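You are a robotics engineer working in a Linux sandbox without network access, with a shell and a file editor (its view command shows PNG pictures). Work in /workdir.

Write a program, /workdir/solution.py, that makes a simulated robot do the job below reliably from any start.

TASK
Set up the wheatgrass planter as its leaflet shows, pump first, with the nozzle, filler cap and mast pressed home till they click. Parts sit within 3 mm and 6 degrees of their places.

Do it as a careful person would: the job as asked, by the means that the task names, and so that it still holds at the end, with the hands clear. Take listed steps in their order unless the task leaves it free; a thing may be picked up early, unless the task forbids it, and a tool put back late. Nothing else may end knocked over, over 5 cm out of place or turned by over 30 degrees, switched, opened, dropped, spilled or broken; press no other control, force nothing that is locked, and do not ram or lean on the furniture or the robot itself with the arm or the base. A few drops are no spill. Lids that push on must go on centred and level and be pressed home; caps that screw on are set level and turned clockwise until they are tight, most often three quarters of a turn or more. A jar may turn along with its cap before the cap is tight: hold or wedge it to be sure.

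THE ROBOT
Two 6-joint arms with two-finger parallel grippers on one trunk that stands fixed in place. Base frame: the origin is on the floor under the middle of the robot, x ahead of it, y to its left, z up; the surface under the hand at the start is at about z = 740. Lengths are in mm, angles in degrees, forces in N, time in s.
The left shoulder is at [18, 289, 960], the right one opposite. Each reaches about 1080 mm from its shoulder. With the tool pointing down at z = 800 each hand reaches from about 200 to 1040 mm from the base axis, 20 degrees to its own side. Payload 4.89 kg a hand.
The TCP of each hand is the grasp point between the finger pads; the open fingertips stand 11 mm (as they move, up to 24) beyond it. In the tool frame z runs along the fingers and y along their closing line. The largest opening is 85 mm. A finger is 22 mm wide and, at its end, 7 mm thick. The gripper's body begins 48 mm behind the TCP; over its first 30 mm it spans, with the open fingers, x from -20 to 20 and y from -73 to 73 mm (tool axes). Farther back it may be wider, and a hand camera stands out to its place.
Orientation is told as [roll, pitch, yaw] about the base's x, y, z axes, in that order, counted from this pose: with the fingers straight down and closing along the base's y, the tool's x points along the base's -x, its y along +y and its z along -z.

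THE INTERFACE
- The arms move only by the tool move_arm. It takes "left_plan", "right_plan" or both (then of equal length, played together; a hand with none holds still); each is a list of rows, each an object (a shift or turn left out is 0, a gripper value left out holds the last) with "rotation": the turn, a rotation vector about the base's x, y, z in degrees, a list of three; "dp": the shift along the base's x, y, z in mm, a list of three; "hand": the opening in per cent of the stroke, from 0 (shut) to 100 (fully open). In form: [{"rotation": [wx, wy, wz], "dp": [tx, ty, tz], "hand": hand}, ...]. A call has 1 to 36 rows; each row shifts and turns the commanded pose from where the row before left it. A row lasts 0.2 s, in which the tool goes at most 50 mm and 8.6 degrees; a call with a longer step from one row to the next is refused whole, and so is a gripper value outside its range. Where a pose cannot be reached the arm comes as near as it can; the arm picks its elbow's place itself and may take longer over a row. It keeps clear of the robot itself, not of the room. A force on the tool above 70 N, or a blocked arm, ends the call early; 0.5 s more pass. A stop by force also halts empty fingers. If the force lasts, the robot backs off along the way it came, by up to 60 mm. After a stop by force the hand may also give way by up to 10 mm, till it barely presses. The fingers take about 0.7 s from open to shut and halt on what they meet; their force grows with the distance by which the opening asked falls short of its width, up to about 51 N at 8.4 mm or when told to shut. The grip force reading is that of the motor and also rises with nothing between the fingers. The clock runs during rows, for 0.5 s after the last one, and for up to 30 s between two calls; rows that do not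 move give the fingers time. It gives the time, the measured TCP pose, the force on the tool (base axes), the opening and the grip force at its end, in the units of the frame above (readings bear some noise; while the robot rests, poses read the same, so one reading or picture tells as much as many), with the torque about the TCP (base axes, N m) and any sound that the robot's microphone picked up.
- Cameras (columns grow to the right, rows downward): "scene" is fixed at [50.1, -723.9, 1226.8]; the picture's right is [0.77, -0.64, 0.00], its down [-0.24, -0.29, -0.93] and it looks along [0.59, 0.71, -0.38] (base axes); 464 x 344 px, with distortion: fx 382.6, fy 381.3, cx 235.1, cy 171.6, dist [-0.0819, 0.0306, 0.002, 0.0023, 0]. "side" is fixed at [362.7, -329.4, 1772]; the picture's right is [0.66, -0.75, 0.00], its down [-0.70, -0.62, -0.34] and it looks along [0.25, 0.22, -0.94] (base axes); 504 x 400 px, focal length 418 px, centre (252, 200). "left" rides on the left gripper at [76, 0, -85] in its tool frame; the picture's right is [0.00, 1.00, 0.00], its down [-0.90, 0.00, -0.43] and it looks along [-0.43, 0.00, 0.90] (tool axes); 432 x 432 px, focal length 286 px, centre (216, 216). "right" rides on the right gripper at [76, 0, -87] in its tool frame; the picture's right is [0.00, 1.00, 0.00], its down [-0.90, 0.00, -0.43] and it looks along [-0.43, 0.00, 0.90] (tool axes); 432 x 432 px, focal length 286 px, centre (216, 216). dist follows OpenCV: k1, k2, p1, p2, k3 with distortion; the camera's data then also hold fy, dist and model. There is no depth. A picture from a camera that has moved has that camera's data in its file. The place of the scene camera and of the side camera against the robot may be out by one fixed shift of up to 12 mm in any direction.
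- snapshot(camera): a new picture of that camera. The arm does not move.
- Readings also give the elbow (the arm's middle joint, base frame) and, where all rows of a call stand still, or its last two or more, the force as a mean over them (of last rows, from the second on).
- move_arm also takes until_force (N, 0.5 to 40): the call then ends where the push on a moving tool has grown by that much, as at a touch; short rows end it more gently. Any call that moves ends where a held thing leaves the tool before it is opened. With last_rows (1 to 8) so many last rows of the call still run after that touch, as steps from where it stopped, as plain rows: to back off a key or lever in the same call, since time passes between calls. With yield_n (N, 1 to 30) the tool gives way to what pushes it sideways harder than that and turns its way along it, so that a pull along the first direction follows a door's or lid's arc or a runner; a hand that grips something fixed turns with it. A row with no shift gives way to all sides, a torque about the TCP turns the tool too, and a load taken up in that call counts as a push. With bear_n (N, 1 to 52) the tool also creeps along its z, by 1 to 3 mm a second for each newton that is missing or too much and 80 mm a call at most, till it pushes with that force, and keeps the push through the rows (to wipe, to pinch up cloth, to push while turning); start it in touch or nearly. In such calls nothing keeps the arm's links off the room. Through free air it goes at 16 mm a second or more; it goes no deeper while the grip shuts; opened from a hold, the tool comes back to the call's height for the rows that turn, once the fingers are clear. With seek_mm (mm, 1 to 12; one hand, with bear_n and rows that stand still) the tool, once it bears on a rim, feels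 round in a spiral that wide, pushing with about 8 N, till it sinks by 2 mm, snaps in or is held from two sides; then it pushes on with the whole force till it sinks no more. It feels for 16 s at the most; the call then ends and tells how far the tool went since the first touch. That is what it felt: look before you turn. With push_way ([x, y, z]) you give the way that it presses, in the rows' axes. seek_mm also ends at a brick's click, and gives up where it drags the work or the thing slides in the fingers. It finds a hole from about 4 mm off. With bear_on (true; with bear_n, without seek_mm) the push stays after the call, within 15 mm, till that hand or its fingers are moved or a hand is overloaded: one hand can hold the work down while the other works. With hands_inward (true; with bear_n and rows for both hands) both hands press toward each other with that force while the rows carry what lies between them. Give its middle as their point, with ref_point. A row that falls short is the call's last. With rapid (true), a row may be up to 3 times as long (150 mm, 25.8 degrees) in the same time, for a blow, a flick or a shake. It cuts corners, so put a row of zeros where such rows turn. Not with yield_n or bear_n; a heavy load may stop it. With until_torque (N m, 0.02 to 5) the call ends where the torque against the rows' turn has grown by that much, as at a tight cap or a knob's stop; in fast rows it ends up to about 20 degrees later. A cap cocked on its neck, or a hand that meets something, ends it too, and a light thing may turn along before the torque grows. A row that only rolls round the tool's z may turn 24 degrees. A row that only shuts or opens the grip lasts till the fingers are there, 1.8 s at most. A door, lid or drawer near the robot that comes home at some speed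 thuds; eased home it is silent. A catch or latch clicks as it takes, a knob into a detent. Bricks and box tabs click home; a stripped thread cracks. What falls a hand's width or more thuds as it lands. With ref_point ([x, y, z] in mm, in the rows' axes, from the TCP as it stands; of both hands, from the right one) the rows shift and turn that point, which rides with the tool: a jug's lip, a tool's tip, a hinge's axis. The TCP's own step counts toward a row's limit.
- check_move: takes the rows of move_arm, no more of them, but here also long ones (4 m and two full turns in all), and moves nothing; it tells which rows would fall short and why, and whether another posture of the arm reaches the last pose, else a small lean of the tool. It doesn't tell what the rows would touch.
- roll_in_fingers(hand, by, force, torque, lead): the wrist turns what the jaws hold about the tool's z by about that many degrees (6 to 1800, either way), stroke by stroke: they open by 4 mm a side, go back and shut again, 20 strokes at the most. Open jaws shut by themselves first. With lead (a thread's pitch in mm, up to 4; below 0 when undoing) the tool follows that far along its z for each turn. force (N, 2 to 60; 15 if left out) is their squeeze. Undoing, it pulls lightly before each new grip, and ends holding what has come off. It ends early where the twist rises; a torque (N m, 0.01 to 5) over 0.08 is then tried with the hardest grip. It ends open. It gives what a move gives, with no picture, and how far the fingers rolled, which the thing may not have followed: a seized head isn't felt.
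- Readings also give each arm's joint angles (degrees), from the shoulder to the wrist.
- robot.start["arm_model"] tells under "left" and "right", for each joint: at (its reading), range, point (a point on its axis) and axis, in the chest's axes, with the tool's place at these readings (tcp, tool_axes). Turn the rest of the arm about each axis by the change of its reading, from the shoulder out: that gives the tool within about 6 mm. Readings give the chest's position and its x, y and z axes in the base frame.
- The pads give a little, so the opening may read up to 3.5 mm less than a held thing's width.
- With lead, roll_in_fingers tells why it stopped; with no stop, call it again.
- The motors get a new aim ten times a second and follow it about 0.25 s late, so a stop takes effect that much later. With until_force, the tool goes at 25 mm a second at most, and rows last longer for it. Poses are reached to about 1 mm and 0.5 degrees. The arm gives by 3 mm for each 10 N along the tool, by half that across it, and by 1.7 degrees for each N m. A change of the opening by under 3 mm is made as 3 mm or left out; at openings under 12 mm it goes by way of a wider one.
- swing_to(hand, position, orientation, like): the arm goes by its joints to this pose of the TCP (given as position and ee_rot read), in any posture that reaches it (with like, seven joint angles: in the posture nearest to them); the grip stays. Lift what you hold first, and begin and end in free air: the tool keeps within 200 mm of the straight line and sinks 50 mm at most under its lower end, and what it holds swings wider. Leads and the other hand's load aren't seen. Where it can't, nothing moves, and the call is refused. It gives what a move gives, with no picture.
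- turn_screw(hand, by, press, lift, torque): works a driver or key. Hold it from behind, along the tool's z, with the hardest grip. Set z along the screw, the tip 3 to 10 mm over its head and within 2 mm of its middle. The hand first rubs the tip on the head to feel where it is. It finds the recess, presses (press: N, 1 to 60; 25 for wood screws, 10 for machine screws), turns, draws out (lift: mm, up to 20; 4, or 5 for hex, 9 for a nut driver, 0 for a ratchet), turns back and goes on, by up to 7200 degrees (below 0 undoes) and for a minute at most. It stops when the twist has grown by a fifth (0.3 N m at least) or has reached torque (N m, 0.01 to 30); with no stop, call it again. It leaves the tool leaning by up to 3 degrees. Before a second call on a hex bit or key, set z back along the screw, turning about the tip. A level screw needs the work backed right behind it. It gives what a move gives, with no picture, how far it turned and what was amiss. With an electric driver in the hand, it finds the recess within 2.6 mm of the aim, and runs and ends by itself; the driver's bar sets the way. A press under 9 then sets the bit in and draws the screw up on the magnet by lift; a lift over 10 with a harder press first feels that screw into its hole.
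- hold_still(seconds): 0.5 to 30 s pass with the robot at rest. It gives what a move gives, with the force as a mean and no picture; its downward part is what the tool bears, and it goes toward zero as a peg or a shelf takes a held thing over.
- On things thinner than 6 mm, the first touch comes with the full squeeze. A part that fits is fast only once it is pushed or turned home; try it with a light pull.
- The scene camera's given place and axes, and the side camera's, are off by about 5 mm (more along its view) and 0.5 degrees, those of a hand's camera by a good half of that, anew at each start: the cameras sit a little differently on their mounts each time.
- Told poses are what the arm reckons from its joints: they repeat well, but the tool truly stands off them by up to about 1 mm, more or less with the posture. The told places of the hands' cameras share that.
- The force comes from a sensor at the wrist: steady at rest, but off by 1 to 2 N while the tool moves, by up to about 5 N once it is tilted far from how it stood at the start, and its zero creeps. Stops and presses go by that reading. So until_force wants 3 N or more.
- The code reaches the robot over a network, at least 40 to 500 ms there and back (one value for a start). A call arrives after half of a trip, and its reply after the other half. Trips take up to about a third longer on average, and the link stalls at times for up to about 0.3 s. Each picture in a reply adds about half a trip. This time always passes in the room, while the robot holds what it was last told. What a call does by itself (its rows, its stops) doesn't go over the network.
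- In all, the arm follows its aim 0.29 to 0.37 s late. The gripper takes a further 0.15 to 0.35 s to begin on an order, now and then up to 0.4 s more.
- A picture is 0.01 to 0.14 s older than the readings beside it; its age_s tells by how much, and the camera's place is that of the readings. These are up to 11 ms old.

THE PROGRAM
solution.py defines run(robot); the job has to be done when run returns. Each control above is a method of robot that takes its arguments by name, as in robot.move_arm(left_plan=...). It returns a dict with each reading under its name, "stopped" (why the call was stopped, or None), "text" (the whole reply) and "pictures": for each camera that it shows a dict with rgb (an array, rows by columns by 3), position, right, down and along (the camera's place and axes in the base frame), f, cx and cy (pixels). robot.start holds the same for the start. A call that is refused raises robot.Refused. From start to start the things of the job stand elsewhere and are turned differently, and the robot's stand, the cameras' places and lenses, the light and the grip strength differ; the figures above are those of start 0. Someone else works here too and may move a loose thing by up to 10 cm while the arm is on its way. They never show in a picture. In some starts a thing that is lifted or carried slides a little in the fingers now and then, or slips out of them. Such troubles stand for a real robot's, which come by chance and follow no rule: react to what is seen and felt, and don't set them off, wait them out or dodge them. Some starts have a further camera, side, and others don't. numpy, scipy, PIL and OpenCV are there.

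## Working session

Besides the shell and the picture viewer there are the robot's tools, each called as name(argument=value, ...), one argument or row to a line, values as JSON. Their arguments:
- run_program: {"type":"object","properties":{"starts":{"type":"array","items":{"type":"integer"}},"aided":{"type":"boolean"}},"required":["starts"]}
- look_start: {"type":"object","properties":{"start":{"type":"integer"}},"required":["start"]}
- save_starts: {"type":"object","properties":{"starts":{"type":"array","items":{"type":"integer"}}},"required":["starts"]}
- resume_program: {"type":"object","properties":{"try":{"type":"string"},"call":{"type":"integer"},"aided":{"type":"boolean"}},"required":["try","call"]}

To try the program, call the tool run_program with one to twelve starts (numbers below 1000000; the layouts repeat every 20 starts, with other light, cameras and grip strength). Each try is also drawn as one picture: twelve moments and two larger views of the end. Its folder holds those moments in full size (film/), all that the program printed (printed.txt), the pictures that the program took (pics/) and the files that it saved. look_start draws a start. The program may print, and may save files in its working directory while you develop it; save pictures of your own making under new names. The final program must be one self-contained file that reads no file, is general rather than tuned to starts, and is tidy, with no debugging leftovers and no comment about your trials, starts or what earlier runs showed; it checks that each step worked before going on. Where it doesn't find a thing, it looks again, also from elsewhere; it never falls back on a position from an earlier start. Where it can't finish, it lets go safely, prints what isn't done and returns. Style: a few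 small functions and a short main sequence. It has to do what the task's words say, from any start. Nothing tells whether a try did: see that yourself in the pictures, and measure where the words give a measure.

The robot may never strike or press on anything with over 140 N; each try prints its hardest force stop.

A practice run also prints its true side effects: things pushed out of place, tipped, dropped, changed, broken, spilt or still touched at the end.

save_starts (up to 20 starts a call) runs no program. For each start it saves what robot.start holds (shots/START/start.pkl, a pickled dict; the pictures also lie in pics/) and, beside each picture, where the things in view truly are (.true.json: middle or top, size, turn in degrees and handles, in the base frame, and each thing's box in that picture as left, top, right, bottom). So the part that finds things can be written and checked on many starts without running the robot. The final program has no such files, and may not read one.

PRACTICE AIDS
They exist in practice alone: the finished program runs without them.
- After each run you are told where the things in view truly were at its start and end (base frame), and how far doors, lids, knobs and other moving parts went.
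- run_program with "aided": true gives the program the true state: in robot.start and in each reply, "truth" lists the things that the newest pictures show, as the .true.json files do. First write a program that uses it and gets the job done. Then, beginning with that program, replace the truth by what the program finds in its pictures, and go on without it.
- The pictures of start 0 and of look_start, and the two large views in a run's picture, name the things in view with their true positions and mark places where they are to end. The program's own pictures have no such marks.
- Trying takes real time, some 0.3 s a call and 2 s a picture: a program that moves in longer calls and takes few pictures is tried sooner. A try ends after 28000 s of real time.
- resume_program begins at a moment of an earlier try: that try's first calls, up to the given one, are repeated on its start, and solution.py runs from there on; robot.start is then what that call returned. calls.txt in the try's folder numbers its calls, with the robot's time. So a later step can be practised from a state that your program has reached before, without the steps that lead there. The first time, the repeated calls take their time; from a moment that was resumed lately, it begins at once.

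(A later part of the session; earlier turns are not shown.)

run_program(
  starts=[68,69,70,72,73,74,75,76,78,79,87,91],
  aided=false,
)

```text
start 68: the program ran to its end; ended at 807 s after 354 calls; force stops 0; side effects: none; picture: runs/037_start68/film.png
truly, at the start (base frame, mm): black water pump middle [446.0, -208.0, 759.0], turned 22.0 degrees; teal planter deck middle [733.0, 7.0, 755.0], turned -92.0 degrees; black net pot middle [670.0, -185.0, 761.0], turned -80.0 degrees; brown seed pod middle [460.0, -137.0, 764.0], turned -80.0 degrees; clear dome middle [520.0, 192.0, 757.0], turned 134.0 degrees; black net pot middle [808.0, -356.0, 761.0], turned 26.0 degrees; brown seed pod middle [784.0, -196.0, 764.0], turned -109.0 degrees; clear dome middle [488.0, 300.0, 757.0], turned 18.0 degrees; black net pot middle [474.0, -277.0, 761.0], turned -102.0 degrees; brown seed pod middle [468.0, -359.0, 764.0], turned 16.0 degrees; clear dome middle [367.0, 221.0, 757.0], turned 162.0 degrees; black net pot middle [657.0, -341.0, 761.0], turned 9.0 degrees; brown seed pod middle [536.0, -182.0, 764.0], turned -32.0 degrees; clear dome middle [418.0, -8.0, 757.0], turned -71.0 degrees; red level float middle [779.0, -285.0, 767.0], turned 12.0 degrees; white lamp hood middle [825.0, 284.0, 750.0], turned 179.0 degrees
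truly, at the end (base frame, mm): black water pump middle [552.0, 1.0, 764.0], turned 90.0 degrees; teal planter deck middle [576.0, 0.0, 817.0], turned -90.0 degrees; black net pot middle [590.0, 95.0, 801.0], turned -71.0 degrees; brown seed pod middle [590.0, 96.0, 807.0], turned -81.0 degrees; clear dome middle [589.0, -33.0, 830.0], turned -137.0 degrees; black net pot middle [590.0, -97.0, 801.0], turned -34.0 degrees; brown seed pod middle [590.0, -32.0, 807.0], turned -109.0 degrees; clear dome middle [590.0, 95.0, 830.0], turned -116.0 degrees; black net pot middle [589.0, 31.0, 801.0], turned -20.0 degrees; brown seed pod middle [589.0, -96.0, 807.0], turned 45.0 degrees; clear dome middle [589.0, 30.0, 830.0], turned -151.0 degrees; black net pot middle [590.0, -33.0, 801.0], turned 109.0 degrees; brown seed pod middle [589.0, 31.0, 807.0], turned -119.0 degrees; clear dome middle [589.0, -96.0, 830.0], turned -72.0 degrees; red level float middle [544.0, -64.0, 799.0], turned 22.0 degrees; white lamp hood middle [611.0, 0.0, 920.0], turned -90.0 degrees
The planter is set up.

start 69: the program ran to its end; ended at 695 s after 325 calls; force stops 0; side effects: none; picture: runs/037_start69/film.png
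truly, at the start (base frame, mm): black water pump middle [859.0, -207.0, 759.0], turned -3.0 degrees; teal planter deck middle [740.0, 50.0, 755.0], turned -90.0 degrees; black net pot middle [436.0, -146.0, 761.0], turned 121.0 degrees; brown seed pod middle [388.0, -232.0, 764.0], turned -63.0 degrees; clear dome middle [398.0, -69.0, 757.0], turned 88.0 degrees; black net pot middle [660.0, -168.0, 761.0], turned -39.0 degrees; brown seed pod middle [697.0, -295.0, 764.0], turned -106.0 degrees; clear dome middle [526.0, 298.0, 757.0], turned 147.0 degrees; black net pot middle [907.0, -281.0, 761.0], turned -82.0 degrees; brown seed pod middle [475.0, -222.0, 764.0], turned -65.0 degrees; clear dome middle [419.0, 86.0, 757.0], turned -83.0 degrees; black net pot middle [564.0, -248.0, 761.0], turned 84.0 degrees; brown seed pod middle [810.0, -263.0, 764.0], turned 89.0 degrees; clear dome middle [316.0, 158.0, 757.0], turned -4.0 degrees; red level float middle [670.0, -247.0, 767.0], turned -37.0 degrees; white lamp hood middle [776.0, 346.0, 750.0], turned 180.0 degrees
truly, at the end (base frame, mm): black water pump middle [551.0, 51.0, 764.0], turned -90.0 degrees; teal planter deck middle [576.0, 51.0, 817.0], turned -90.0 degrees; black net pot middle [590.0, 146.0, 801.0], turned 121.0 degrees; brown seed pod middle [590.0, 82.0, 807.0], turned -63.0 degrees; clear dome middle [589.0, -44.0, 830.0], turned 87.0 degrees; black net pot middle [590.0, 83.0, 801.0], turned -30.0 degrees; brown seed pod middle [589.0, -44.0, 807.0], turned -16.0 degrees; clear dome middle [589.0, 146.0, 830.0], turned 102.0 degrees; black net pot middle [590.0, -45.0, 801.0], turned -81.0 degrees; brown seed pod middle [590.0, 147.0, 807.0], turned -64.0 degrees; clear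 dome middle [588.0, 18.0, 830.0], turned -128.0 degrees; black net pot middle [589.0, 18.0, 801.0], turned 164.0 degrees; brown seed pod middle [589.0, 18.0, 807.0], turned 88.0 degrees; clear dome middle [590.0, 82.0, 830.0], turned 40.0 degrees; red level float middle [544.0, -13.0, 799.0], turned -38.0 degrees; white lamp hood middle [611.0, 50.0, 920.0], turned -90.0 degrees
The planter is set up.

start 70: the program ran to its end; ended at 813 s after 334 calls; force stops 0; side effects: none; picture: runs/037_start70/film.png
truly, at the start (base frame, mm): black water pump middle [639.0, -108.0, 759.0], turned -38.0 degrees; teal planter deck middle [790.0, 150.0, 755.0], turned -90.0 degrees; black net pot middle [407.0, 106.0, 761.0], turned -52.0 degrees; brown seed pod middle [482.0, 152.0, 764.0], turned -164.0 degrees; clear dome middle [817.0, 329.0, 757.0], turned -165.0 degrees; black net pot middle [502.0, 35.0, 761.0], turned -163.0 degrees; brown seed pod middle [766.0, -32.0, 764.0], turned -83.0 degrees; clear dome middle [572.0, 397.0, 757.0], turned -174.0 degrees; black net pot middle [433.0, -152.0, 761.0], turned -100.0 degrees; brown seed pod middle [704.0, -26.0, 764.0], turned 65.0 degrees; clear dome middle [564.0, 328.0, 757.0], turned -88.0 degrees; black net pot middle [733.0, -166.0, 761.0], turned -118.0 degrees; brown seed pod middle [552.0, -136.0, 764.0], turned -80.0 degrees; clear dome middle [454.0, 370.0, 757.0], turned -17.0 degrees; red level float middle [648.0, -53.0, 767.0], turned -146.0 degrees; white lamp hood middle [869.0, 437.0, 750.0], turned -176.0 degrees
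truly, at the end (base frame, mm): black water pump middle [601.0, 151.0, 764.0], turned -90.0 degrees; teal planter deck middle [625.0, 151.0, 817.0], turned -90.0 degrees; black net pot middle [639.0, 247.0, 801.0], turned -55.0 degrees; brown seed pod middle [640.0, 247.0, 807.0], turned -166.0 degrees; clear dome middle [640.0, 119.0, 830.0], turned -150.0 degrees; black net pot middle [640.0, 182.0, 801.0], turned -165.0 degrees; brown seed pod middle [640.0, 119.0, 807.0], turned -82.0 degrees; clear dome middle [639.0, 247.0, 830.0], turned 155.0 degrees; black net pot middle [640.0, 118.0, 801.0], turned -101.0 degrees; brown seed pod middle [639.0, 183.0, 807.0], turned 84.0 degrees; clear dome middle [639.0, 55.0, 830.0], turned -18.0 degrees; black net pot middle [639.0, 54.0, 801.0], turned -29.0 degrees; brown seed pod middle [639.0, 55.0, 807.0], turned -60.0 degrees; clear dome middle [640.0, 182.0, 830.0], turned 27.0 degrees; red level float middle [594.0, 86.0, 799.0], turned -86.0 degrees; white lamp hood middle [661.0, 150.0, 920.0], turned -91.0 degrees
The planter is set up.

start 72: the program ran to its end; ended at 809 s after 338 calls; force stops 0; side effects: none; picture: runs/037_start72/film.png
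truly, at the start (base frame, mm): black water pump middle [895.0, -187.0, 759.0], turned -40.0 degrees; teal planter deck middle [784.0, 94.0, 755.0], turned -89.0 degrees; black net pot middle [429.0, -220.0, 761.0], turned 83.0 degrees; brown seed pod middle [701.0, -253.0, 764.0], turned -152.0 degrees; clear dome middle [618.0, 311.0, 757.0], turned -40.0 degrees; black net pot middle [467.0, 138.0, 761.0], turned -36.0 degrees; brown seed pod middle [746.0, -166.0, 764.0], turned -34.0 degrees; clear dome middle [476.0, 288.0, 757.0], turned 73.0 degrees; black net pot middle [830.0, -169.0, 761.0], turned 171.0 degrees; brown seed pod middle [512.0, -82.0, 764.0], turned -119.0 degrees; clear dome middle [518.0, 45.0, 757.0], turned -45.0 degrees; black net pot middle [440.0, -32.0, 761.0], turned 64.0 degrees; brown seed pod middle [519.0, -274.0, 764.0], turned -131.0 degrees; clear dome middle [431.0, 398.0, 757.0], turned -6.0 degrees; red level float middle [639.0, -228.0, 767.0], turned 31.0 degrees; white lamp hood middle [818.0, 392.0, 750.0], turned 179.0 degrees
truly, at the end (base frame, mm): black water pump middle [602.0, 100.0, 764.0], turned -90.0 degrees; teal planter deck middle [625.0, 100.0, 817.0], turned -90.0 degrees; black net pot middle [639.0, 5.0, 801.0], turned 82.0 degrees; brown seed pod middle [640.0, 68.0, 807.0], turned -43.0 degrees; clear dome middle [639.0, 131.0, 830.0], turned 60.0 degrees; black net pot middle [639.0, 197.0, 801.0], turned -36.0 degrees; brown seed pod middle [639.0, 132.0, 807.0], turned -34.0 degrees; clear dome middle [638.0, 68.0, 830.0], turned 44.0 degrees; black net pot middle [639.0, 69.0, 801.0], turned 170.0 degrees; brown seed pod middle [639.0, 196.0, 807.0], turned -120.0 degrees; clear dome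 middle [639.0, 4.0, 830.0], turned -45.0 degrees; black net pot middle [639.0, 132.0, 801.0], turned 64.0 degrees; brown seed pod middle [638.0, 4.0, 807.0], turned -102.0 degrees; clear dome middle [639.0, 197.0, 830.0], turned -51.0 degrees; red level float middle [593.0, 37.0, 799.0], turned 121.0 degrees; white lamp hood middle [661.0, 100.0, 920.0], turned -90.0 degrees
The planter is set up.

start 73: the program ran to its end; ended at 905 s after 382 calls; force stops 0; side effects: none; picture: runs/037_start73/film.png
truly, at the start (base frame, mm): black water pump middle [707.0, -203.0, 759.0], turned -112.0 degrees; teal planter deck middle [799.0, 79.0, 755.0], turned -93.0 degrees; black net pot middle [661.0, -115.0, 761.0], turned -19.0 degrees; brown seed pod middle [813.0, -109.0, 764.0], turned 120.0 degrees; clear dome middle [394.0, 270.0, 757.0], turned -77.0 degrees; black net pot middle [481.0, 6.0, 761.0], turned 160.0 degrees; brown seed pod middle [443.0, -64.0, 764.0], turned -153.0 degrees; clear dome middle [418.0, 100.0, 757.0], turned -83.0 degrees; black net pot middle [487.0, 83.0, 761.0], turned 80.0 degrees; brown seed pod middle [729.0, -131.0, 764.0], turned 162.0 degrees; clear dome middle [574.0, 292.0, 757.0], turned -135.0 degrees; black net pot middle [583.0, -118.0, 761.0], turned 128.0 degrees; brown seed pod middle [806.0, -261.0, 764.0], turned -114.0 degrees; clear dome middle [523.0, 393.0, 757.0], turned 2.0 degrees; red level float middle [799.0, -170.0, 767.0], turned 74.0 degrees; white lamp hood middle [887.0, 320.0, 750.0], turned 179.0 degrees
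truly, at the end (base frame, mm): black water pump middle [602.0, 101.0, 764.0], turned -90.0 degrees; teal planter deck middle [626.0, 100.0, 817.0], turned -90.0 degrees; black net pot middle [639.0, 68.0, 801.0], turned 30.0 degrees; brown seed pod middle [640.0, 132.0, 807.0], turned 68.0 degrees; clear dome middle [639.0, 68.0, 830.0], turned -123.0 degrees; black net pot middle [640.0, 131.0, 801.0], turned 107.0 degrees; brown seed pod middle [640.0, 196.0, 807.0], turned -171.0 degrees; clear dome middle [639.0, 4.0, 830.0], turned -83.0 degrees; black net pot middle [640.0, 197.0, 801.0], turned 80.0 degrees; brown seed pod middle [640.0, 68.0, 807.0], turned 162.0 degrees; clear dome middle [639.0, 131.0, 830.0], turned -50.0 degrees; black net pot middle [639.0, 4.0, 801.0], turned 89.0 degrees; brown seed pod middle [639.0, 4.0, 807.0], turned -24.0 degrees; clear dome middle [640.0, 197.0, 830.0], turned -134.0 degrees; red level float middle [593.0, 37.0, 799.0], turned 74.0 degrees; white lamp hood middle [661.0, 100.0, 920.0], turned -90.0 degrees
The planter is set up.

start 74: the program ran to its end; ended at 990 s after 423 calls; force stops 0; side effects: none; picture: runs/037_start74/film.png
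truly, at the start (base frame, mm): black water pump middle [1008.0, -220.0, 759.0], turned 53.0 degrees; teal planter deck middle [828.0, 105.0, 755.0], turned -91.0 degrees; black net pot middle [519.0, 182.0, 761.0], turned 83.0 degrees; brown seed pod middle [616.0, -99.0, 764.0], turned 8.0 degrees; clear dome middle [426.0, 142.0, 757.0], turned -62.0 degrees; black net pot middle [480.0, -95.0, 761.0], turned 144.0 degrees; brown seed pod middle [570.0, -266.0, 764.0], turned -16.0 degrees; clear dome middle [804.0, 340.0, 757.0], turned -88.0 degrees; black net pot middle [566.0, -27.0, 761.0], turned -112.0 degrees; brown seed pod middle [788.0, -207.0, 764.0], turned 66.0 degrees; clear dome middle [844.0, 278.0, 757.0], turned 2.0 degrees; black net pot middle [588.0, -199.0, 761.0], turned -2.0 degrees; brown seed pod middle [888.0, -107.0, 764.0], turned -122.0 degrees; clear dome middle [431.0, 283.0, 757.0], turned 103.0 degrees; red level float middle [695.0, -190.0, 767.0], turned 90.0 degrees; white lamp hood middle [957.0, 377.0, 750.0], turned 175.0 degrees
truly, at the end (base frame, mm): black water pump middle [651.0, 100.0, 764.0], turned 90.0 degrees; teal planter deck middle [675.0, 100.0, 817.0], turned -90.0 degrees; black net pot middle [690.0, 195.0, 801.0], turned 82.0 degrees; brown seed pod middle [691.0, 194.0, 807.0], turned -43.0 degrees; clear dome middle [689.0, 3.0, 830.0], turned -61.0 degrees; black net pot middle [689.0, 67.0, 801.0], turned 146.0 degrees; brown seed pod middle [688.0, 3.0, 807.0], turned 5.0 degrees; clear dome middle [690.0, 195.0, 830.0], turned -34.0 degrees; black net pot middle [689.0, 131.0, 801.0], turned -112.0 degrees; brown seed pod middle [689.0, 68.0, 807.0], turned 65.0 degrees; clear dome middle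 [688.0, 68.0, 830.0], turned 11.0 degrees; black net pot middle [689.0, 3.0, 801.0], turned 66.0 degrees; brown seed pod middle [688.0, 131.0, 807.0], turned -121.0 degrees; clear dome middle [689.0, 131.0, 830.0], turned 72.0 degrees; red level float middle [644.0, 35.0, 799.0], turned 89.0 degrees; white lamp hood middle [711.0, 100.0, 920.0], turned -90.0 degrees
The planter is set up.

start 75: the program ran to its end; ended at 782 s after 335 calls; force stops 0; side effects: none; picture: runs/037_start75/film.png
truly, at the start (base frame, mm): black water pump middle [685.0, -183.0, 759.0], turned 102.0 degrees; teal planter deck middle [801.0, 127.0, 755.0], turned -83.0 degrees; black net pot middle [414.0, 223.0, 761.0], turned 42.0 degrees; brown seed pod middle [515.0, 16.0, 764.0], turned 148.0 degrees; clear dome middle [643.0, 403.0, 757.0], turned -56.0 degrees; black net pot middle [448.0, 31.0, 761.0], turned -86.0 degrees; brown seed pod middle [341.0, 23.0, 764.0], turned -7.0 degrees; clear dome middle [504.0, 242.0, 757.0], turned 169.0 degrees; black net pot middle [621.0, -51.0, 761.0], turned -156.0 degrees; brown seed pod middle [529.0, -107.0, 764.0], turned -98.0 degrees; clear dome middle [543.0, 357.0, 757.0], turned 1.0 degrees; black net pot middle [848.0, -194.0, 761.0], turned 60.0 degrees; brown seed pod middle [500.0, 89.0, 764.0], turned -147.0 degrees; clear dome middle [446.0, 385.0, 757.0], turned 160.0 degrees; red level float middle [487.0, -169.0, 767.0], turned -133.0 degrees; white lamp hood middle [817.0, 429.0, 750.0], turned -180.0 degrees
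truly, at the end (base frame, mm): black water pump middle [601.0, 151.0, 764.0], turned 90.0 degrees; teal planter deck middle [626.0, 150.0, 817.0], turned -90.0 degrees; black net pot middle [640.0, 247.0, 801.0], turned 42.0 degrees; brown seed pod middle [640.0, 118.0, 807.0], turned 148.0 degrees; clear dome middle [641.0, 247.0, 830.0], turned -101.0 degrees; black net pot middle [641.0, 181.0, 801.0], turned -87.0 degrees; brown seed pod middle [640.0, 181.0, 807.0], turned -9.0 degrees; clear dome middle [640.0, 54.0, 830.0], turned 169.0 degrees; black net pot middle [640.0, 118.0, 801.0], turned -92.0 degrees; brown seed pod middle [640.0, 54.0, 807.0], turned -98.0 degrees; clear dome middle [640.0, 119.0, 830.0], turned -14.0 degrees; black net pot middle [639.0, 53.0, 801.0], turned 149.0 degrees; brown seed pod middle [639.0, 247.0, 807.0], turned -147.0 degrees; clear dome middle [640.0, 182.0, 830.0], turned -170.0 degrees; red level float middle [595.0, 86.0, 799.0], turned -134.0 degrees; white lamp hood middle [661.0, 150.0, 920.0], turned -90.0 degrees
The planter is set up.

start 76: the program ran to its end; ended at 1451 s after 530 calls; force stops 0; side effects: none; picture: runs/037_start76/film.png
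truly, at the start (base frame, mm): black water pump middle [807.0, -277.0, 759.0], turned 51.0 degrees; teal planter deck middle [745.0, 58.0, 755.0], turned -87.0 degrees; black net pot middle [434.0, 78.0, 761.0], turned 109.0 degrees; brown seed pod middle [553.0, -128.0, 764.0], turned -84.0 degrees; clear dome middle [514.0, 238.0, 757.0], turned -143.0 degrees; black net pot middle [500.0, -284.0, 761.0], turned 60.0 degrees; brown seed pod middle [732.0, -221.0, 764.0], turned -98.0 degrees; clear dome middle [522.0, 327.0, 757.0], turned -141.0 degrees; black net pot middle [429.0, -136.0, 761.0], turned 177.0 degrees; brown seed pod middle [512.0, -198.0, 764.0], turned -40.0 degrees; clear dome middle [373.0, 213.0, 757.0], turned 163.0 degrees; black net pot middle [410.0, -10.0, 761.0], turned 101.0 degrees; brown seed pod middle [690.0, -342.0, 764.0], turned -2.0 degrees; clear dome middle [596.0, 253.0, 757.0], turned -177.0 degrees; red level float middle [620.0, -169.0, 767.0], turned 47.0 degrees; white lamp hood middle [760.0, 339.0, 750.0], turned -180.0 degrees
truly, at the end (base frame, mm): black water pump middle [552.0, 51.0, 764.0], turned 90.0 degrees; teal planter deck middle [576.0, 49.0, 817.0], turned -90.0 degrees; black net pot middle [590.0, 146.0, 801.0], turned 19.0 degrees; brown seed pod middle [591.0, 146.0, 807.0], turned 8.0 degrees; clear dome middle [590.0, 17.0, 830.0], turned -63.0 degrees; black net pot middle [590.0, -47.0, 801.0], turned -31.0 degrees; brown seed pod middle [591.0, 17.0, 807.0], turned -118.0 degrees; clear dome middle [590.0, 147.0, 830.0], turned -173.0 degrees; black net pot middle [591.0, 17.0, 801.0], turned 98.0 degrees; brown seed pod middle [588.0, 82.0, 807.0], turned -118.0 degrees; clear dome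 middle [590.0, -46.0, 830.0], turned 170.0 degrees; black net pot middle [589.0, 82.0, 801.0], turned 162.0 degrees; brown seed pod middle [591.0, -46.0, 807.0], turned 47.0 degrees; clear dome middle [589.0, 82.0, 830.0], turned -148.0 degrees; red level float middle [545.0, -15.0, 799.0], turned -25.0 degrees; white lamp hood middle [611.0, 50.0, 920.0], turned -90.0 degrees
The planter is set up.

start 78: the program ran to its end; ended at 783 s after 387 calls; force stops 0; side effects: none; picture: runs/037_start78/film.png
truly, at the start (base frame, mm): black water pump middle [715.0, -305.0, 759.0], turned 160.0 degrees; teal planter deck middle [747.0, -20.0, 755.0], turned -87.0 degrees; black net pot middle [458.0, 26.0, 761.0], turned -71.0 degrees; brown seed pod middle [796.0, -258.0, 764.0], turned 23.0 degrees; clear dome middle [386.0, 35.0, 757.0], turned 106.0 degrees; black net pot middle [400.0, -189.0, 761.0], turned 113.0 degrees; brown seed pod middle [656.0, -333.0, 764.0], turned -144.0 degrees; clear dome middle [480.0, 189.0, 757.0], turned -54.0 degrees; black net pot middle [432.0, -275.0, 761.0], turned -158.0 degrees; brown seed pod middle [757.0, -194.0, 764.0], turned -156.0 degrees; clear dome middle [387.0, 249.0, 757.0], turned -96.0 degrees; black net pot middle [539.0, -183.0, 761.0], turned -93.0 degrees; brown seed pod middle [815.0, -324.0, 764.0], turned -41.0 degrees; clear dome middle [511.0, 315.0, 757.0], turned 100.0 degrees; red level float middle [653.0, -220.0, 767.0], turned 119.0 degrees; white lamp hood middle [776.0, 288.0, 750.0], turned -179.0 degrees
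truly, at the end (base frame, mm): black water pump middle [552.0, 1.0, 764.0], turned -90.0 degrees; teal planter deck middle [576.0, 1.0, 817.0], turned -90.0 degrees; black net pot middle [590.0, 97.0, 801.0], turned -73.0 degrees; brown seed pod middle [588.0, 32.0, 807.0], turned 31.0 degrees; clear dome middle [589.0, -95.0, 830.0], turned 106.0 degrees; black net pot middle [590.0, -31.0, 801.0], turned 113.0 degrees; brown seed pod middle [589.0, -96.0, 807.0], turned -64.0 degrees; clear dome middle [589.0, -32.0, 830.0], turned 11.0 degrees; black net pot middle [589.0, -95.0, 801.0], turned -158.0 degrees; brown seed pod middle [590.0, 96.0, 807.0], turned -158.0 degrees; clear dome middle [589.0, 33.0, 830.0], turned -130.0 degrees; black net pot middle [589.0, 33.0, 801.0], turned -3.0 degrees; brown seed pod middle [590.0, -32.0, 807.0], turned 19.0 degrees; clear dome middle [591.0, 97.0, 830.0], turned 40.0 degrees; red level float middle [544.0, -62.0, 799.0], turned 129.0 degrees; white lamp hood middle [611.0, 1.0, 920.0], turned -90.0 degrees
The planter is set up.

start 79: the program ran to its end; ended at 1233 s after 607 calls; force stops 0; side effects: none; picture: runs/037_start79/film.png
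truly, at the start (base frame, mm): black water pump middle [881.0, -207.0, 759.0], turned 36.0 degrees; teal planter deck middle [727.0, 49.0, 755.0], turned -89.0 degrees; black net pot middle [566.0, -146.0, 761.0], turned -98.0 degrees; brown seed pod middle [693.0, -269.0, 764.0], turned 23.0 degrees; clear dome middle [457.0, 172.0, 757.0], turned 179.0 degrees; black net pot middle [505.0, -246.0, 761.0], turned -57.0 degrees; brown seed pod middle [650.0, -155.0, 764.0], turned -94.0 degrees; clear dome middle [521.0, 307.0, 757.0], turned 172.0 degrees; black net pot middle [412.0, -67.0, 761.0], turned 117.0 degrees; brown seed pod middle [475.0, -112.0, 764.0], turned -102.0 degrees; clear dome middle [371.0, 259.0, 757.0], turned 136.0 degrees; black net pot middle [601.0, -229.0, 761.0], turned -131.0 degrees; brown seed pod middle [698.0, -162.0, 764.0], turned 150.0 degrees; clear dome middle [602.0, 362.0, 757.0], turned 49.0 degrees; red level float middle [765.0, -187.0, 767.0], turned 110.0 degrees; white lamp hood middle [755.0, 346.0, 750.0], turned 180.0 degrees
truly, at the end (base frame, mm): black water pump middle [550.0, 51.0, 764.0], turned 90.0 degrees; teal planter deck middle [574.0, 52.0, 817.0], turned -90.0 degrees; black net pot middle [587.0, 83.0, 801.0], turned 179.0 degrees; brown seed pod middle [588.0, -44.0, 807.0], turned 12.0 degrees; clear dome middle [589.0, -44.0, 830.0], turned 179.0 degrees; black net pot middle [589.0, -44.0, 801.0], turned -8.0 degrees; brown seed pod middle [587.0, 83.0, 807.0], turned -65.0 degrees; clear dome middle [587.0, 83.0, 830.0], turned -158.0 degrees; black net pot middle [586.0, 148.0, 801.0], turned 118.0 degrees; brown seed pod middle [587.0, 148.0, 807.0], turned -112.0 degrees; clear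 dome middle [587.0, 19.0, 830.0], turned -179.0 degrees; black net pot middle [588.0, 20.0, 801.0], turned -140.0 degrees; brown seed pod middle [588.0, 20.0, 807.0], turned 160.0 degrees; clear dome middle [587.0, 148.0, 830.0], turned 101.0 degrees; red level float middle [543.0, -12.0, 799.0], turned 111.0 degrees; white lamp hood middle [609.0, 51.0, 920.0], turned -89.0 degrees
The planter is set up.

start 87: the program ran to its end; ended at 1220 s after 452 calls; force stops 0; side effects: none; picture: runs/037_start87/film.png
truly, at the start (base frame, mm): black water pump middle [507.0, -164.0, 759.0], turned -11.0 degrees; teal planter deck middle [735.0, 97.0, 755.0], turned -88.0 degrees; black net pot middle [474.0, -81.0, 761.0], turned -105.0 degrees; brown seed pod middle [351.0, -96.0, 764.0], turned -37.0 degrees; clear dome middle [431.0, 161.0, 757.0], turned 136.0 degrees; black net pot middle [730.0, -194.0, 761.0], turned -54.0 degrees; brown seed pod middle [756.0, -81.0, 764.0], turned 124.0 degrees; clear dome middle [759.0, 311.0, 757.0], turned 179.0 degrees; black net pot middle [423.0, 21.0, 761.0], turned -85.0 degrees; brown seed pod middle [428.0, -243.0, 764.0], turned 114.0 degrees; clear dome middle [454.0, 361.0, 757.0], turned -21.0 degrees; black net pot middle [571.0, -120.0, 761.0], turned 76.0 degrees; brown seed pod middle [845.0, -205.0, 764.0], turned 45.0 degrees; clear dome middle [410.0, 275.0, 757.0], turned 76.0 degrees; red level float middle [588.0, -181.0, 767.0], turned -98.0 degrees; white lamp hood middle [755.0, 396.0, 750.0], turned 180.0 degrees
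truly, at the end (base frame, mm): black water pump middle [551.0, 100.0, 764.0], turned -90.0 degrees; teal planter deck middle [576.0, 100.0, 817.0], turned -90.0 degrees; black net pot middle [474.0, -81.0, 761.0], turned -105.0 degrees; brown seed pod middle [351.0, -96.0, 764.0], turned -37.0 degrees; clear dome middle [431.0, 161.0, 757.0], turned 136.0 degrees; black net pot middle [591.0, 3.0, 801.0], turned 25.0 degrees; brown seed pod middle [756.0, -81.0, 764.0], turned 124.0 degrees; clear dome middle [759.0, 311.0, 757.0], turned 179.0 degrees; black net pot middle [423.0, 21.0, 761.0], turned -85.0 degrees; brown seed pod middle [428.0, -243.0, 764.0], turned 114.0 degrees; clear dome middle [454.0, 361.0, 757.0], turned -21.0 degrees; black net pot middle [591.0, -122.0, 761.0], turned 75.0 degrees; brown seed pod middle [845.0, -205.0, 764.0], turned 45.0 degrees; clear dome middle [410.0, 275.0, 757.0], turned 76.0 degrees; red level float middle [588.0, -181.0, 767.0], turned -98.0 degrees; white lamp hood middle [755.0, 396.0, 750.0], turned 180.0 degrees
Setback: the pot could not be taken.
Setback: the pot could not be taken.
Setback: the pot could not be taken.
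Not in place: pot, pot, pot, pod, pod, pod, pod, dome, dome, dome, dome, float, cap, mast, hood.

start 91: the program ran to its end; ended at 778 s after 337 calls; force stops 0; side effects: none; picture: runs/037_start91/film.png
truly, at the start (base frame, mm): black water pump middle [791.0, -96.0, 759.0], turned -34.0 degrees; teal planter deck middle [775.0, 188.0, 755.0], turned -89.0 degrees; black net pot middle [461.0, -36.0, 761.0], turned -18.0 degrees; brown seed pod middle [663.0, -205.0, 764.0], turned -40.0 degrees; clear dome middle [406.0, 140.0, 757.0], turned 167.0 degrees; black net pot middle [579.0, -52.0, 761.0], turned -16.0 degrees; brown seed pod middle [785.0, 1.0, 764.0], turned -101.0 degrees; clear dome middle [496.0, 170.0, 757.0], turned -156.0 degrees; black net pot middle [478.0, 57.0, 761.0], turned -119.0 degrees; brown seed pod middle [534.0, -140.0, 764.0], turned 113.0 degrees; clear dome middle [534.0, 441.0, 757.0], turned -19.0 degrees; black net pot middle [789.0, -168.0, 761.0], turned 172.0 degrees; brown seed pod middle [710.0, -48.0, 764.0], turned -84.0 degrees; clear dome middle [411.0, 294.0, 757.0], turned -25.0 degrees; red level float middle [549.0, -206.0, 767.0], turned -137.0 degrees; white lamp hood middle [805.0, 446.0, 750.0], turned 180.0 degrees
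truly, at the end (base frame, mm): black water pump middle [601.0, 150.0, 764.0], turned -90.0 degrees; teal planter deck middle [626.0, 149.0, 817.0], turned -90.0 degrees; black net pot middle [641.0, 180.0, 801.0], turned -100.0 degrees; brown seed pod middle [638.0, 53.0, 807.0], turned -131.0 degrees; clear dome middle [639.0, 52.0, 830.0], turned 167.0 degrees; black net pot middle [640.0, 117.0, 801.0], turned 105.0 degrees; brown seed pod middle [640.0, 246.0, 807.0], turned -71.0 degrees; clear dome middle [640.0, 117.0, 830.0], turned -142.0 degrees; black net pot middle [640.0, 245.0, 801.0], turned 161.0 degrees; brown seed pod middle [639.0, 117.0, 807.0], turned 44.0 degrees; clear dome middle [639.0, 245.0, 830.0], turned -154.0 degrees; black net pot middle [639.0, 53.0, 801.0], turned -138.0 degrees; brown seed pod middle [640.0, 181.0, 807.0], turned -155.0 degrees; clear dome middle [641.0, 180.0, 830.0], turned 19.0 degrees; red level float middle [595.0, 85.0, 799.0], turned -87.0 degrees; white lamp hood middle [661.0, 150.0, 920.0], turned -90.0 degrees
The planter is set up.
```

```bash
cd /workdir && md5sum solution.py && wc -l solution.py && ls runs | tail -15 && ls runs/037_start87 && cat runs/037_start87/printed.txt && cat t36.py
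```

```text
2a7fc713c56e653c7c88d055dd8d6945  solution.py
1556 solution.py
035_start8
035_start9
036_start7
037_start68
037_start69
037_start70
037_start72
037_start73
037_start74
037_start75
037_start76
037_start78
037_start79
037_start87
037_start91
calls.txt
film
film.png
pics
printed.txt
solution.py
Setback: the pot could not be taken.
Setback: the pot could not be taken.
Setback: the pot could not be taken.
Not in place: pot, pot, pot, pod, pod, pod, pod, dome, dome, dome, dome, float, cap, mast, hood.
from dev import *
d='runs/034_start67'
F=[f for f in sorted(glob.glob(d+'/pics/*.png'),key=lambda f:int(os.path.basename(f).split('_')[0])) if '/000_' not in f]
N=[int(l.split()[0]) for l in open(d+'/calls.txt') if 'snapshot' in l]
M=dict(zip(N,F))
if __name__=='__main__':
    ims=[]
    for n in map(int,sys.argv[1:]):
        im=cv2.resize(cv2.imread(M[n]),(320,320)); cv2.putText(im,str(n),(5,20),0,.7,(0,255,255),2); ims.append(im)
    while len(ims)%4: ims.append(ims[0]*0)
    cv2.imwrite('v/a.png',np.vstack([np.hstack(ims[i:i+4]) for i in range(0,len(ims),4)]))
    print([n for n in N if 60<n<420])
```

View /workdir/runs/037_start87/film.png

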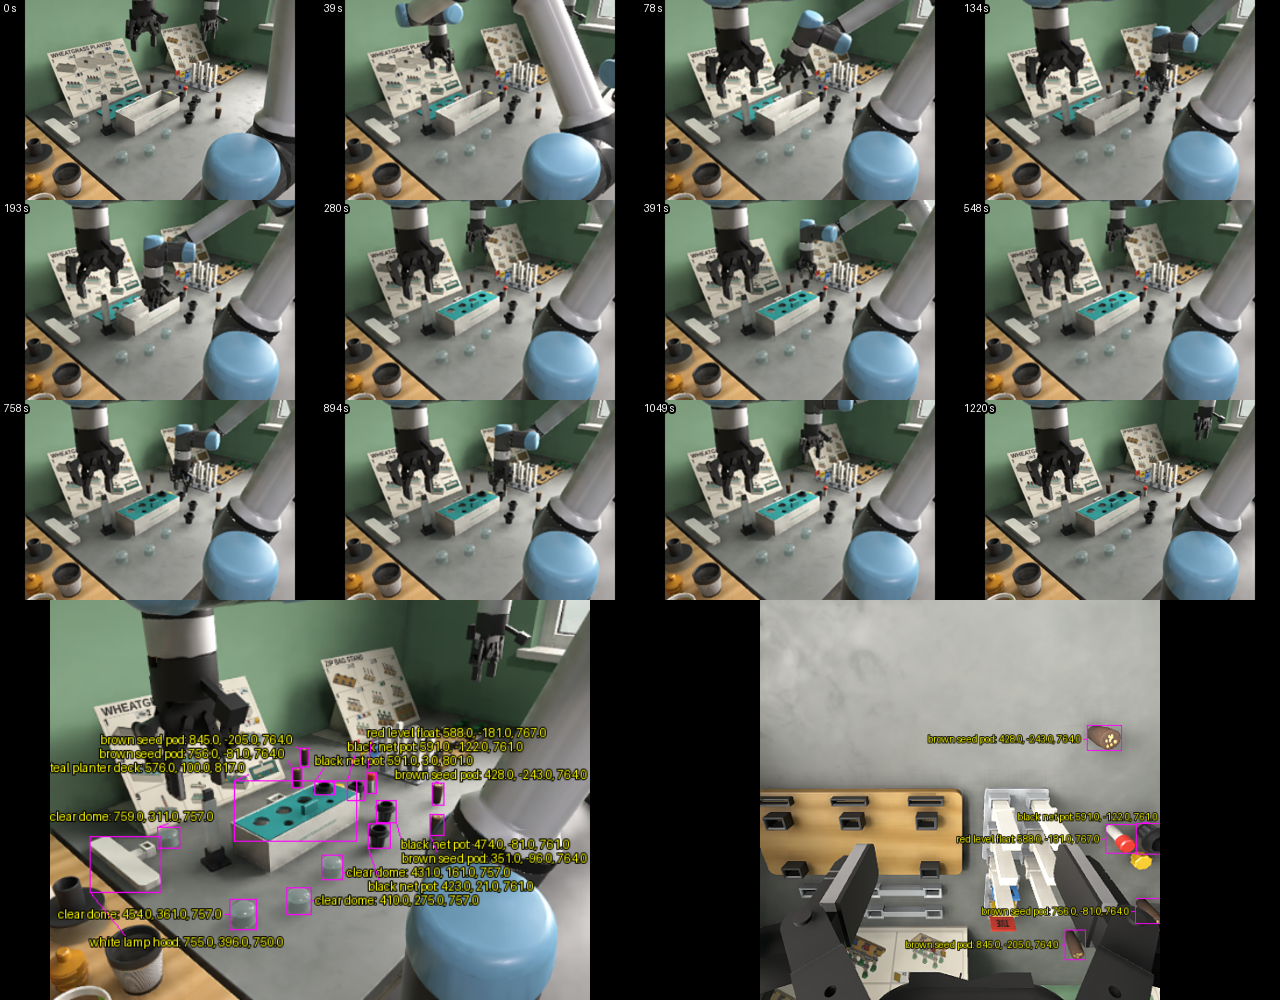

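```bash
cd /workdir && cut -c1-220 runs/037_start87/calls.txt | tail -110; ls runs/037_start87/pics | grep png | wc -l
```

```text
343 926.3 s snapshot
344 928.2 s move_arm
345 930.2 s move_arm
346 931.8 s move_arm
347 934.0 s move_arm
348 935.2 s move_arm
349 938.5 s move_arm
350 938.8 s snapshot
351 941.4 s move_arm
352 941.8 s snapshot
353 944.1 s move_arm
354 947.9 s move_arm
355 953.1 s move_arm
356 963.2 s move_arm
357 963.5 s snapshot
358 965.3 s move_arm
359 967.3 s move_arm
360 968.9 s move_arm
361 970.5 s move_arm
362 971.7 s move_arm
363 976.5 s move_arm
364 976.9 s snapshot
365 979.5 s move_arm
366 979.9 s snapshot
367 988.3 s move_arm
368 995.8 s move_arm
369 996.2 s snapshot
370 998.1 s move_arm
371 1000.1 s move_arm
372 1001.9 s move_arm
373 1003.5 s move_arm
374 1004.8 s move_arm
375 1011.9 s move_arm
376 1012.2 s snapshot
377 1014.9 s move_arm
378 1015.2 s snapshot
379 1022.5 s move_arm
380 1030.0 s move_arm
381 1030.4 s snapshot
382 1032.2 s move_arm
383 1034.2 s move_arm
384 1036.5 s move_arm
385 1038.5 s move_arm
386 1039.7 s move_arm
387 1045.6 s move_arm
388 1045.9 s snapshot
389 1048.6 s move_arm
390 1048.9 s snapshot
391 1054.6 s move_arm
392 1062.1 s move_arm
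393 1062.4 s snapshot
394 1064.3 s move_arm
395 1066.5 s move_arm
396 1068.0 s move_arm
397 1069.7 s move_arm
398 1070.8 s move_arm
399 1075.3 s move_arm
400 1075.7 s snapshot
401 1078.3 s move_arm
402 1078.7 s snapshot
403 1087.7 s move_arm
404 1095.1 s move_arm
405 1095.5 s snapshot
406 1097.3 s move_arm
407 1099.3 s move_arm
408 1100.9 s move_arm
409 1103.0 s move_arm
410 1104.2 s move_arm
411 1111.6 s move_arm
412 1112.0 s snapshot
413 1114.6 s move_arm
414 1115.0 s snapshot
415 1120.8 s move_arm
416 1128.5 s move_arm
417 1128.8 s snapshot
418 1130.6 s move_arm
419 1132.6 s move_arm
420 1134.5 s move_arm
421 1136.1 s move_arm
422 1137.3 s move_arm
423 1141.7 s move_arm
424 1142.1 s snapshot
425 1144.7 s move_arm
426 1145.1 s snapshot
427 1153.5 s move_arm
428 1161.0 s move_arm
429 1161.3 s snapshot
430 1163.2 s move_arm
431 1165.2 s move_arm
432 1166.8 s move_arm
433 1168.4 s move_arm
434 1169.6 s move_arm
435 1177.1 s move_arm
436 1177.4 s snapshot
437 1180.1 s move_arm
438 1180.4 s snapshot
439 1187.8 s move_arm
440 1195.3 s move_arm
441 1195.6 s snapshot
442 1197.5 s move_arm
443 1199.5 s move_arm
444 1201.1 s move_arm
445 1203.2 s move_arm
446 1204.3 s move_arm
447 1210.2 s move_arm
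448 1210.5 s snapshot
449 1213.2 s move_arm
450 1213.5 s snapshot
451 1215.8 s move_arm
452 1219.6 s move_arm
121
```

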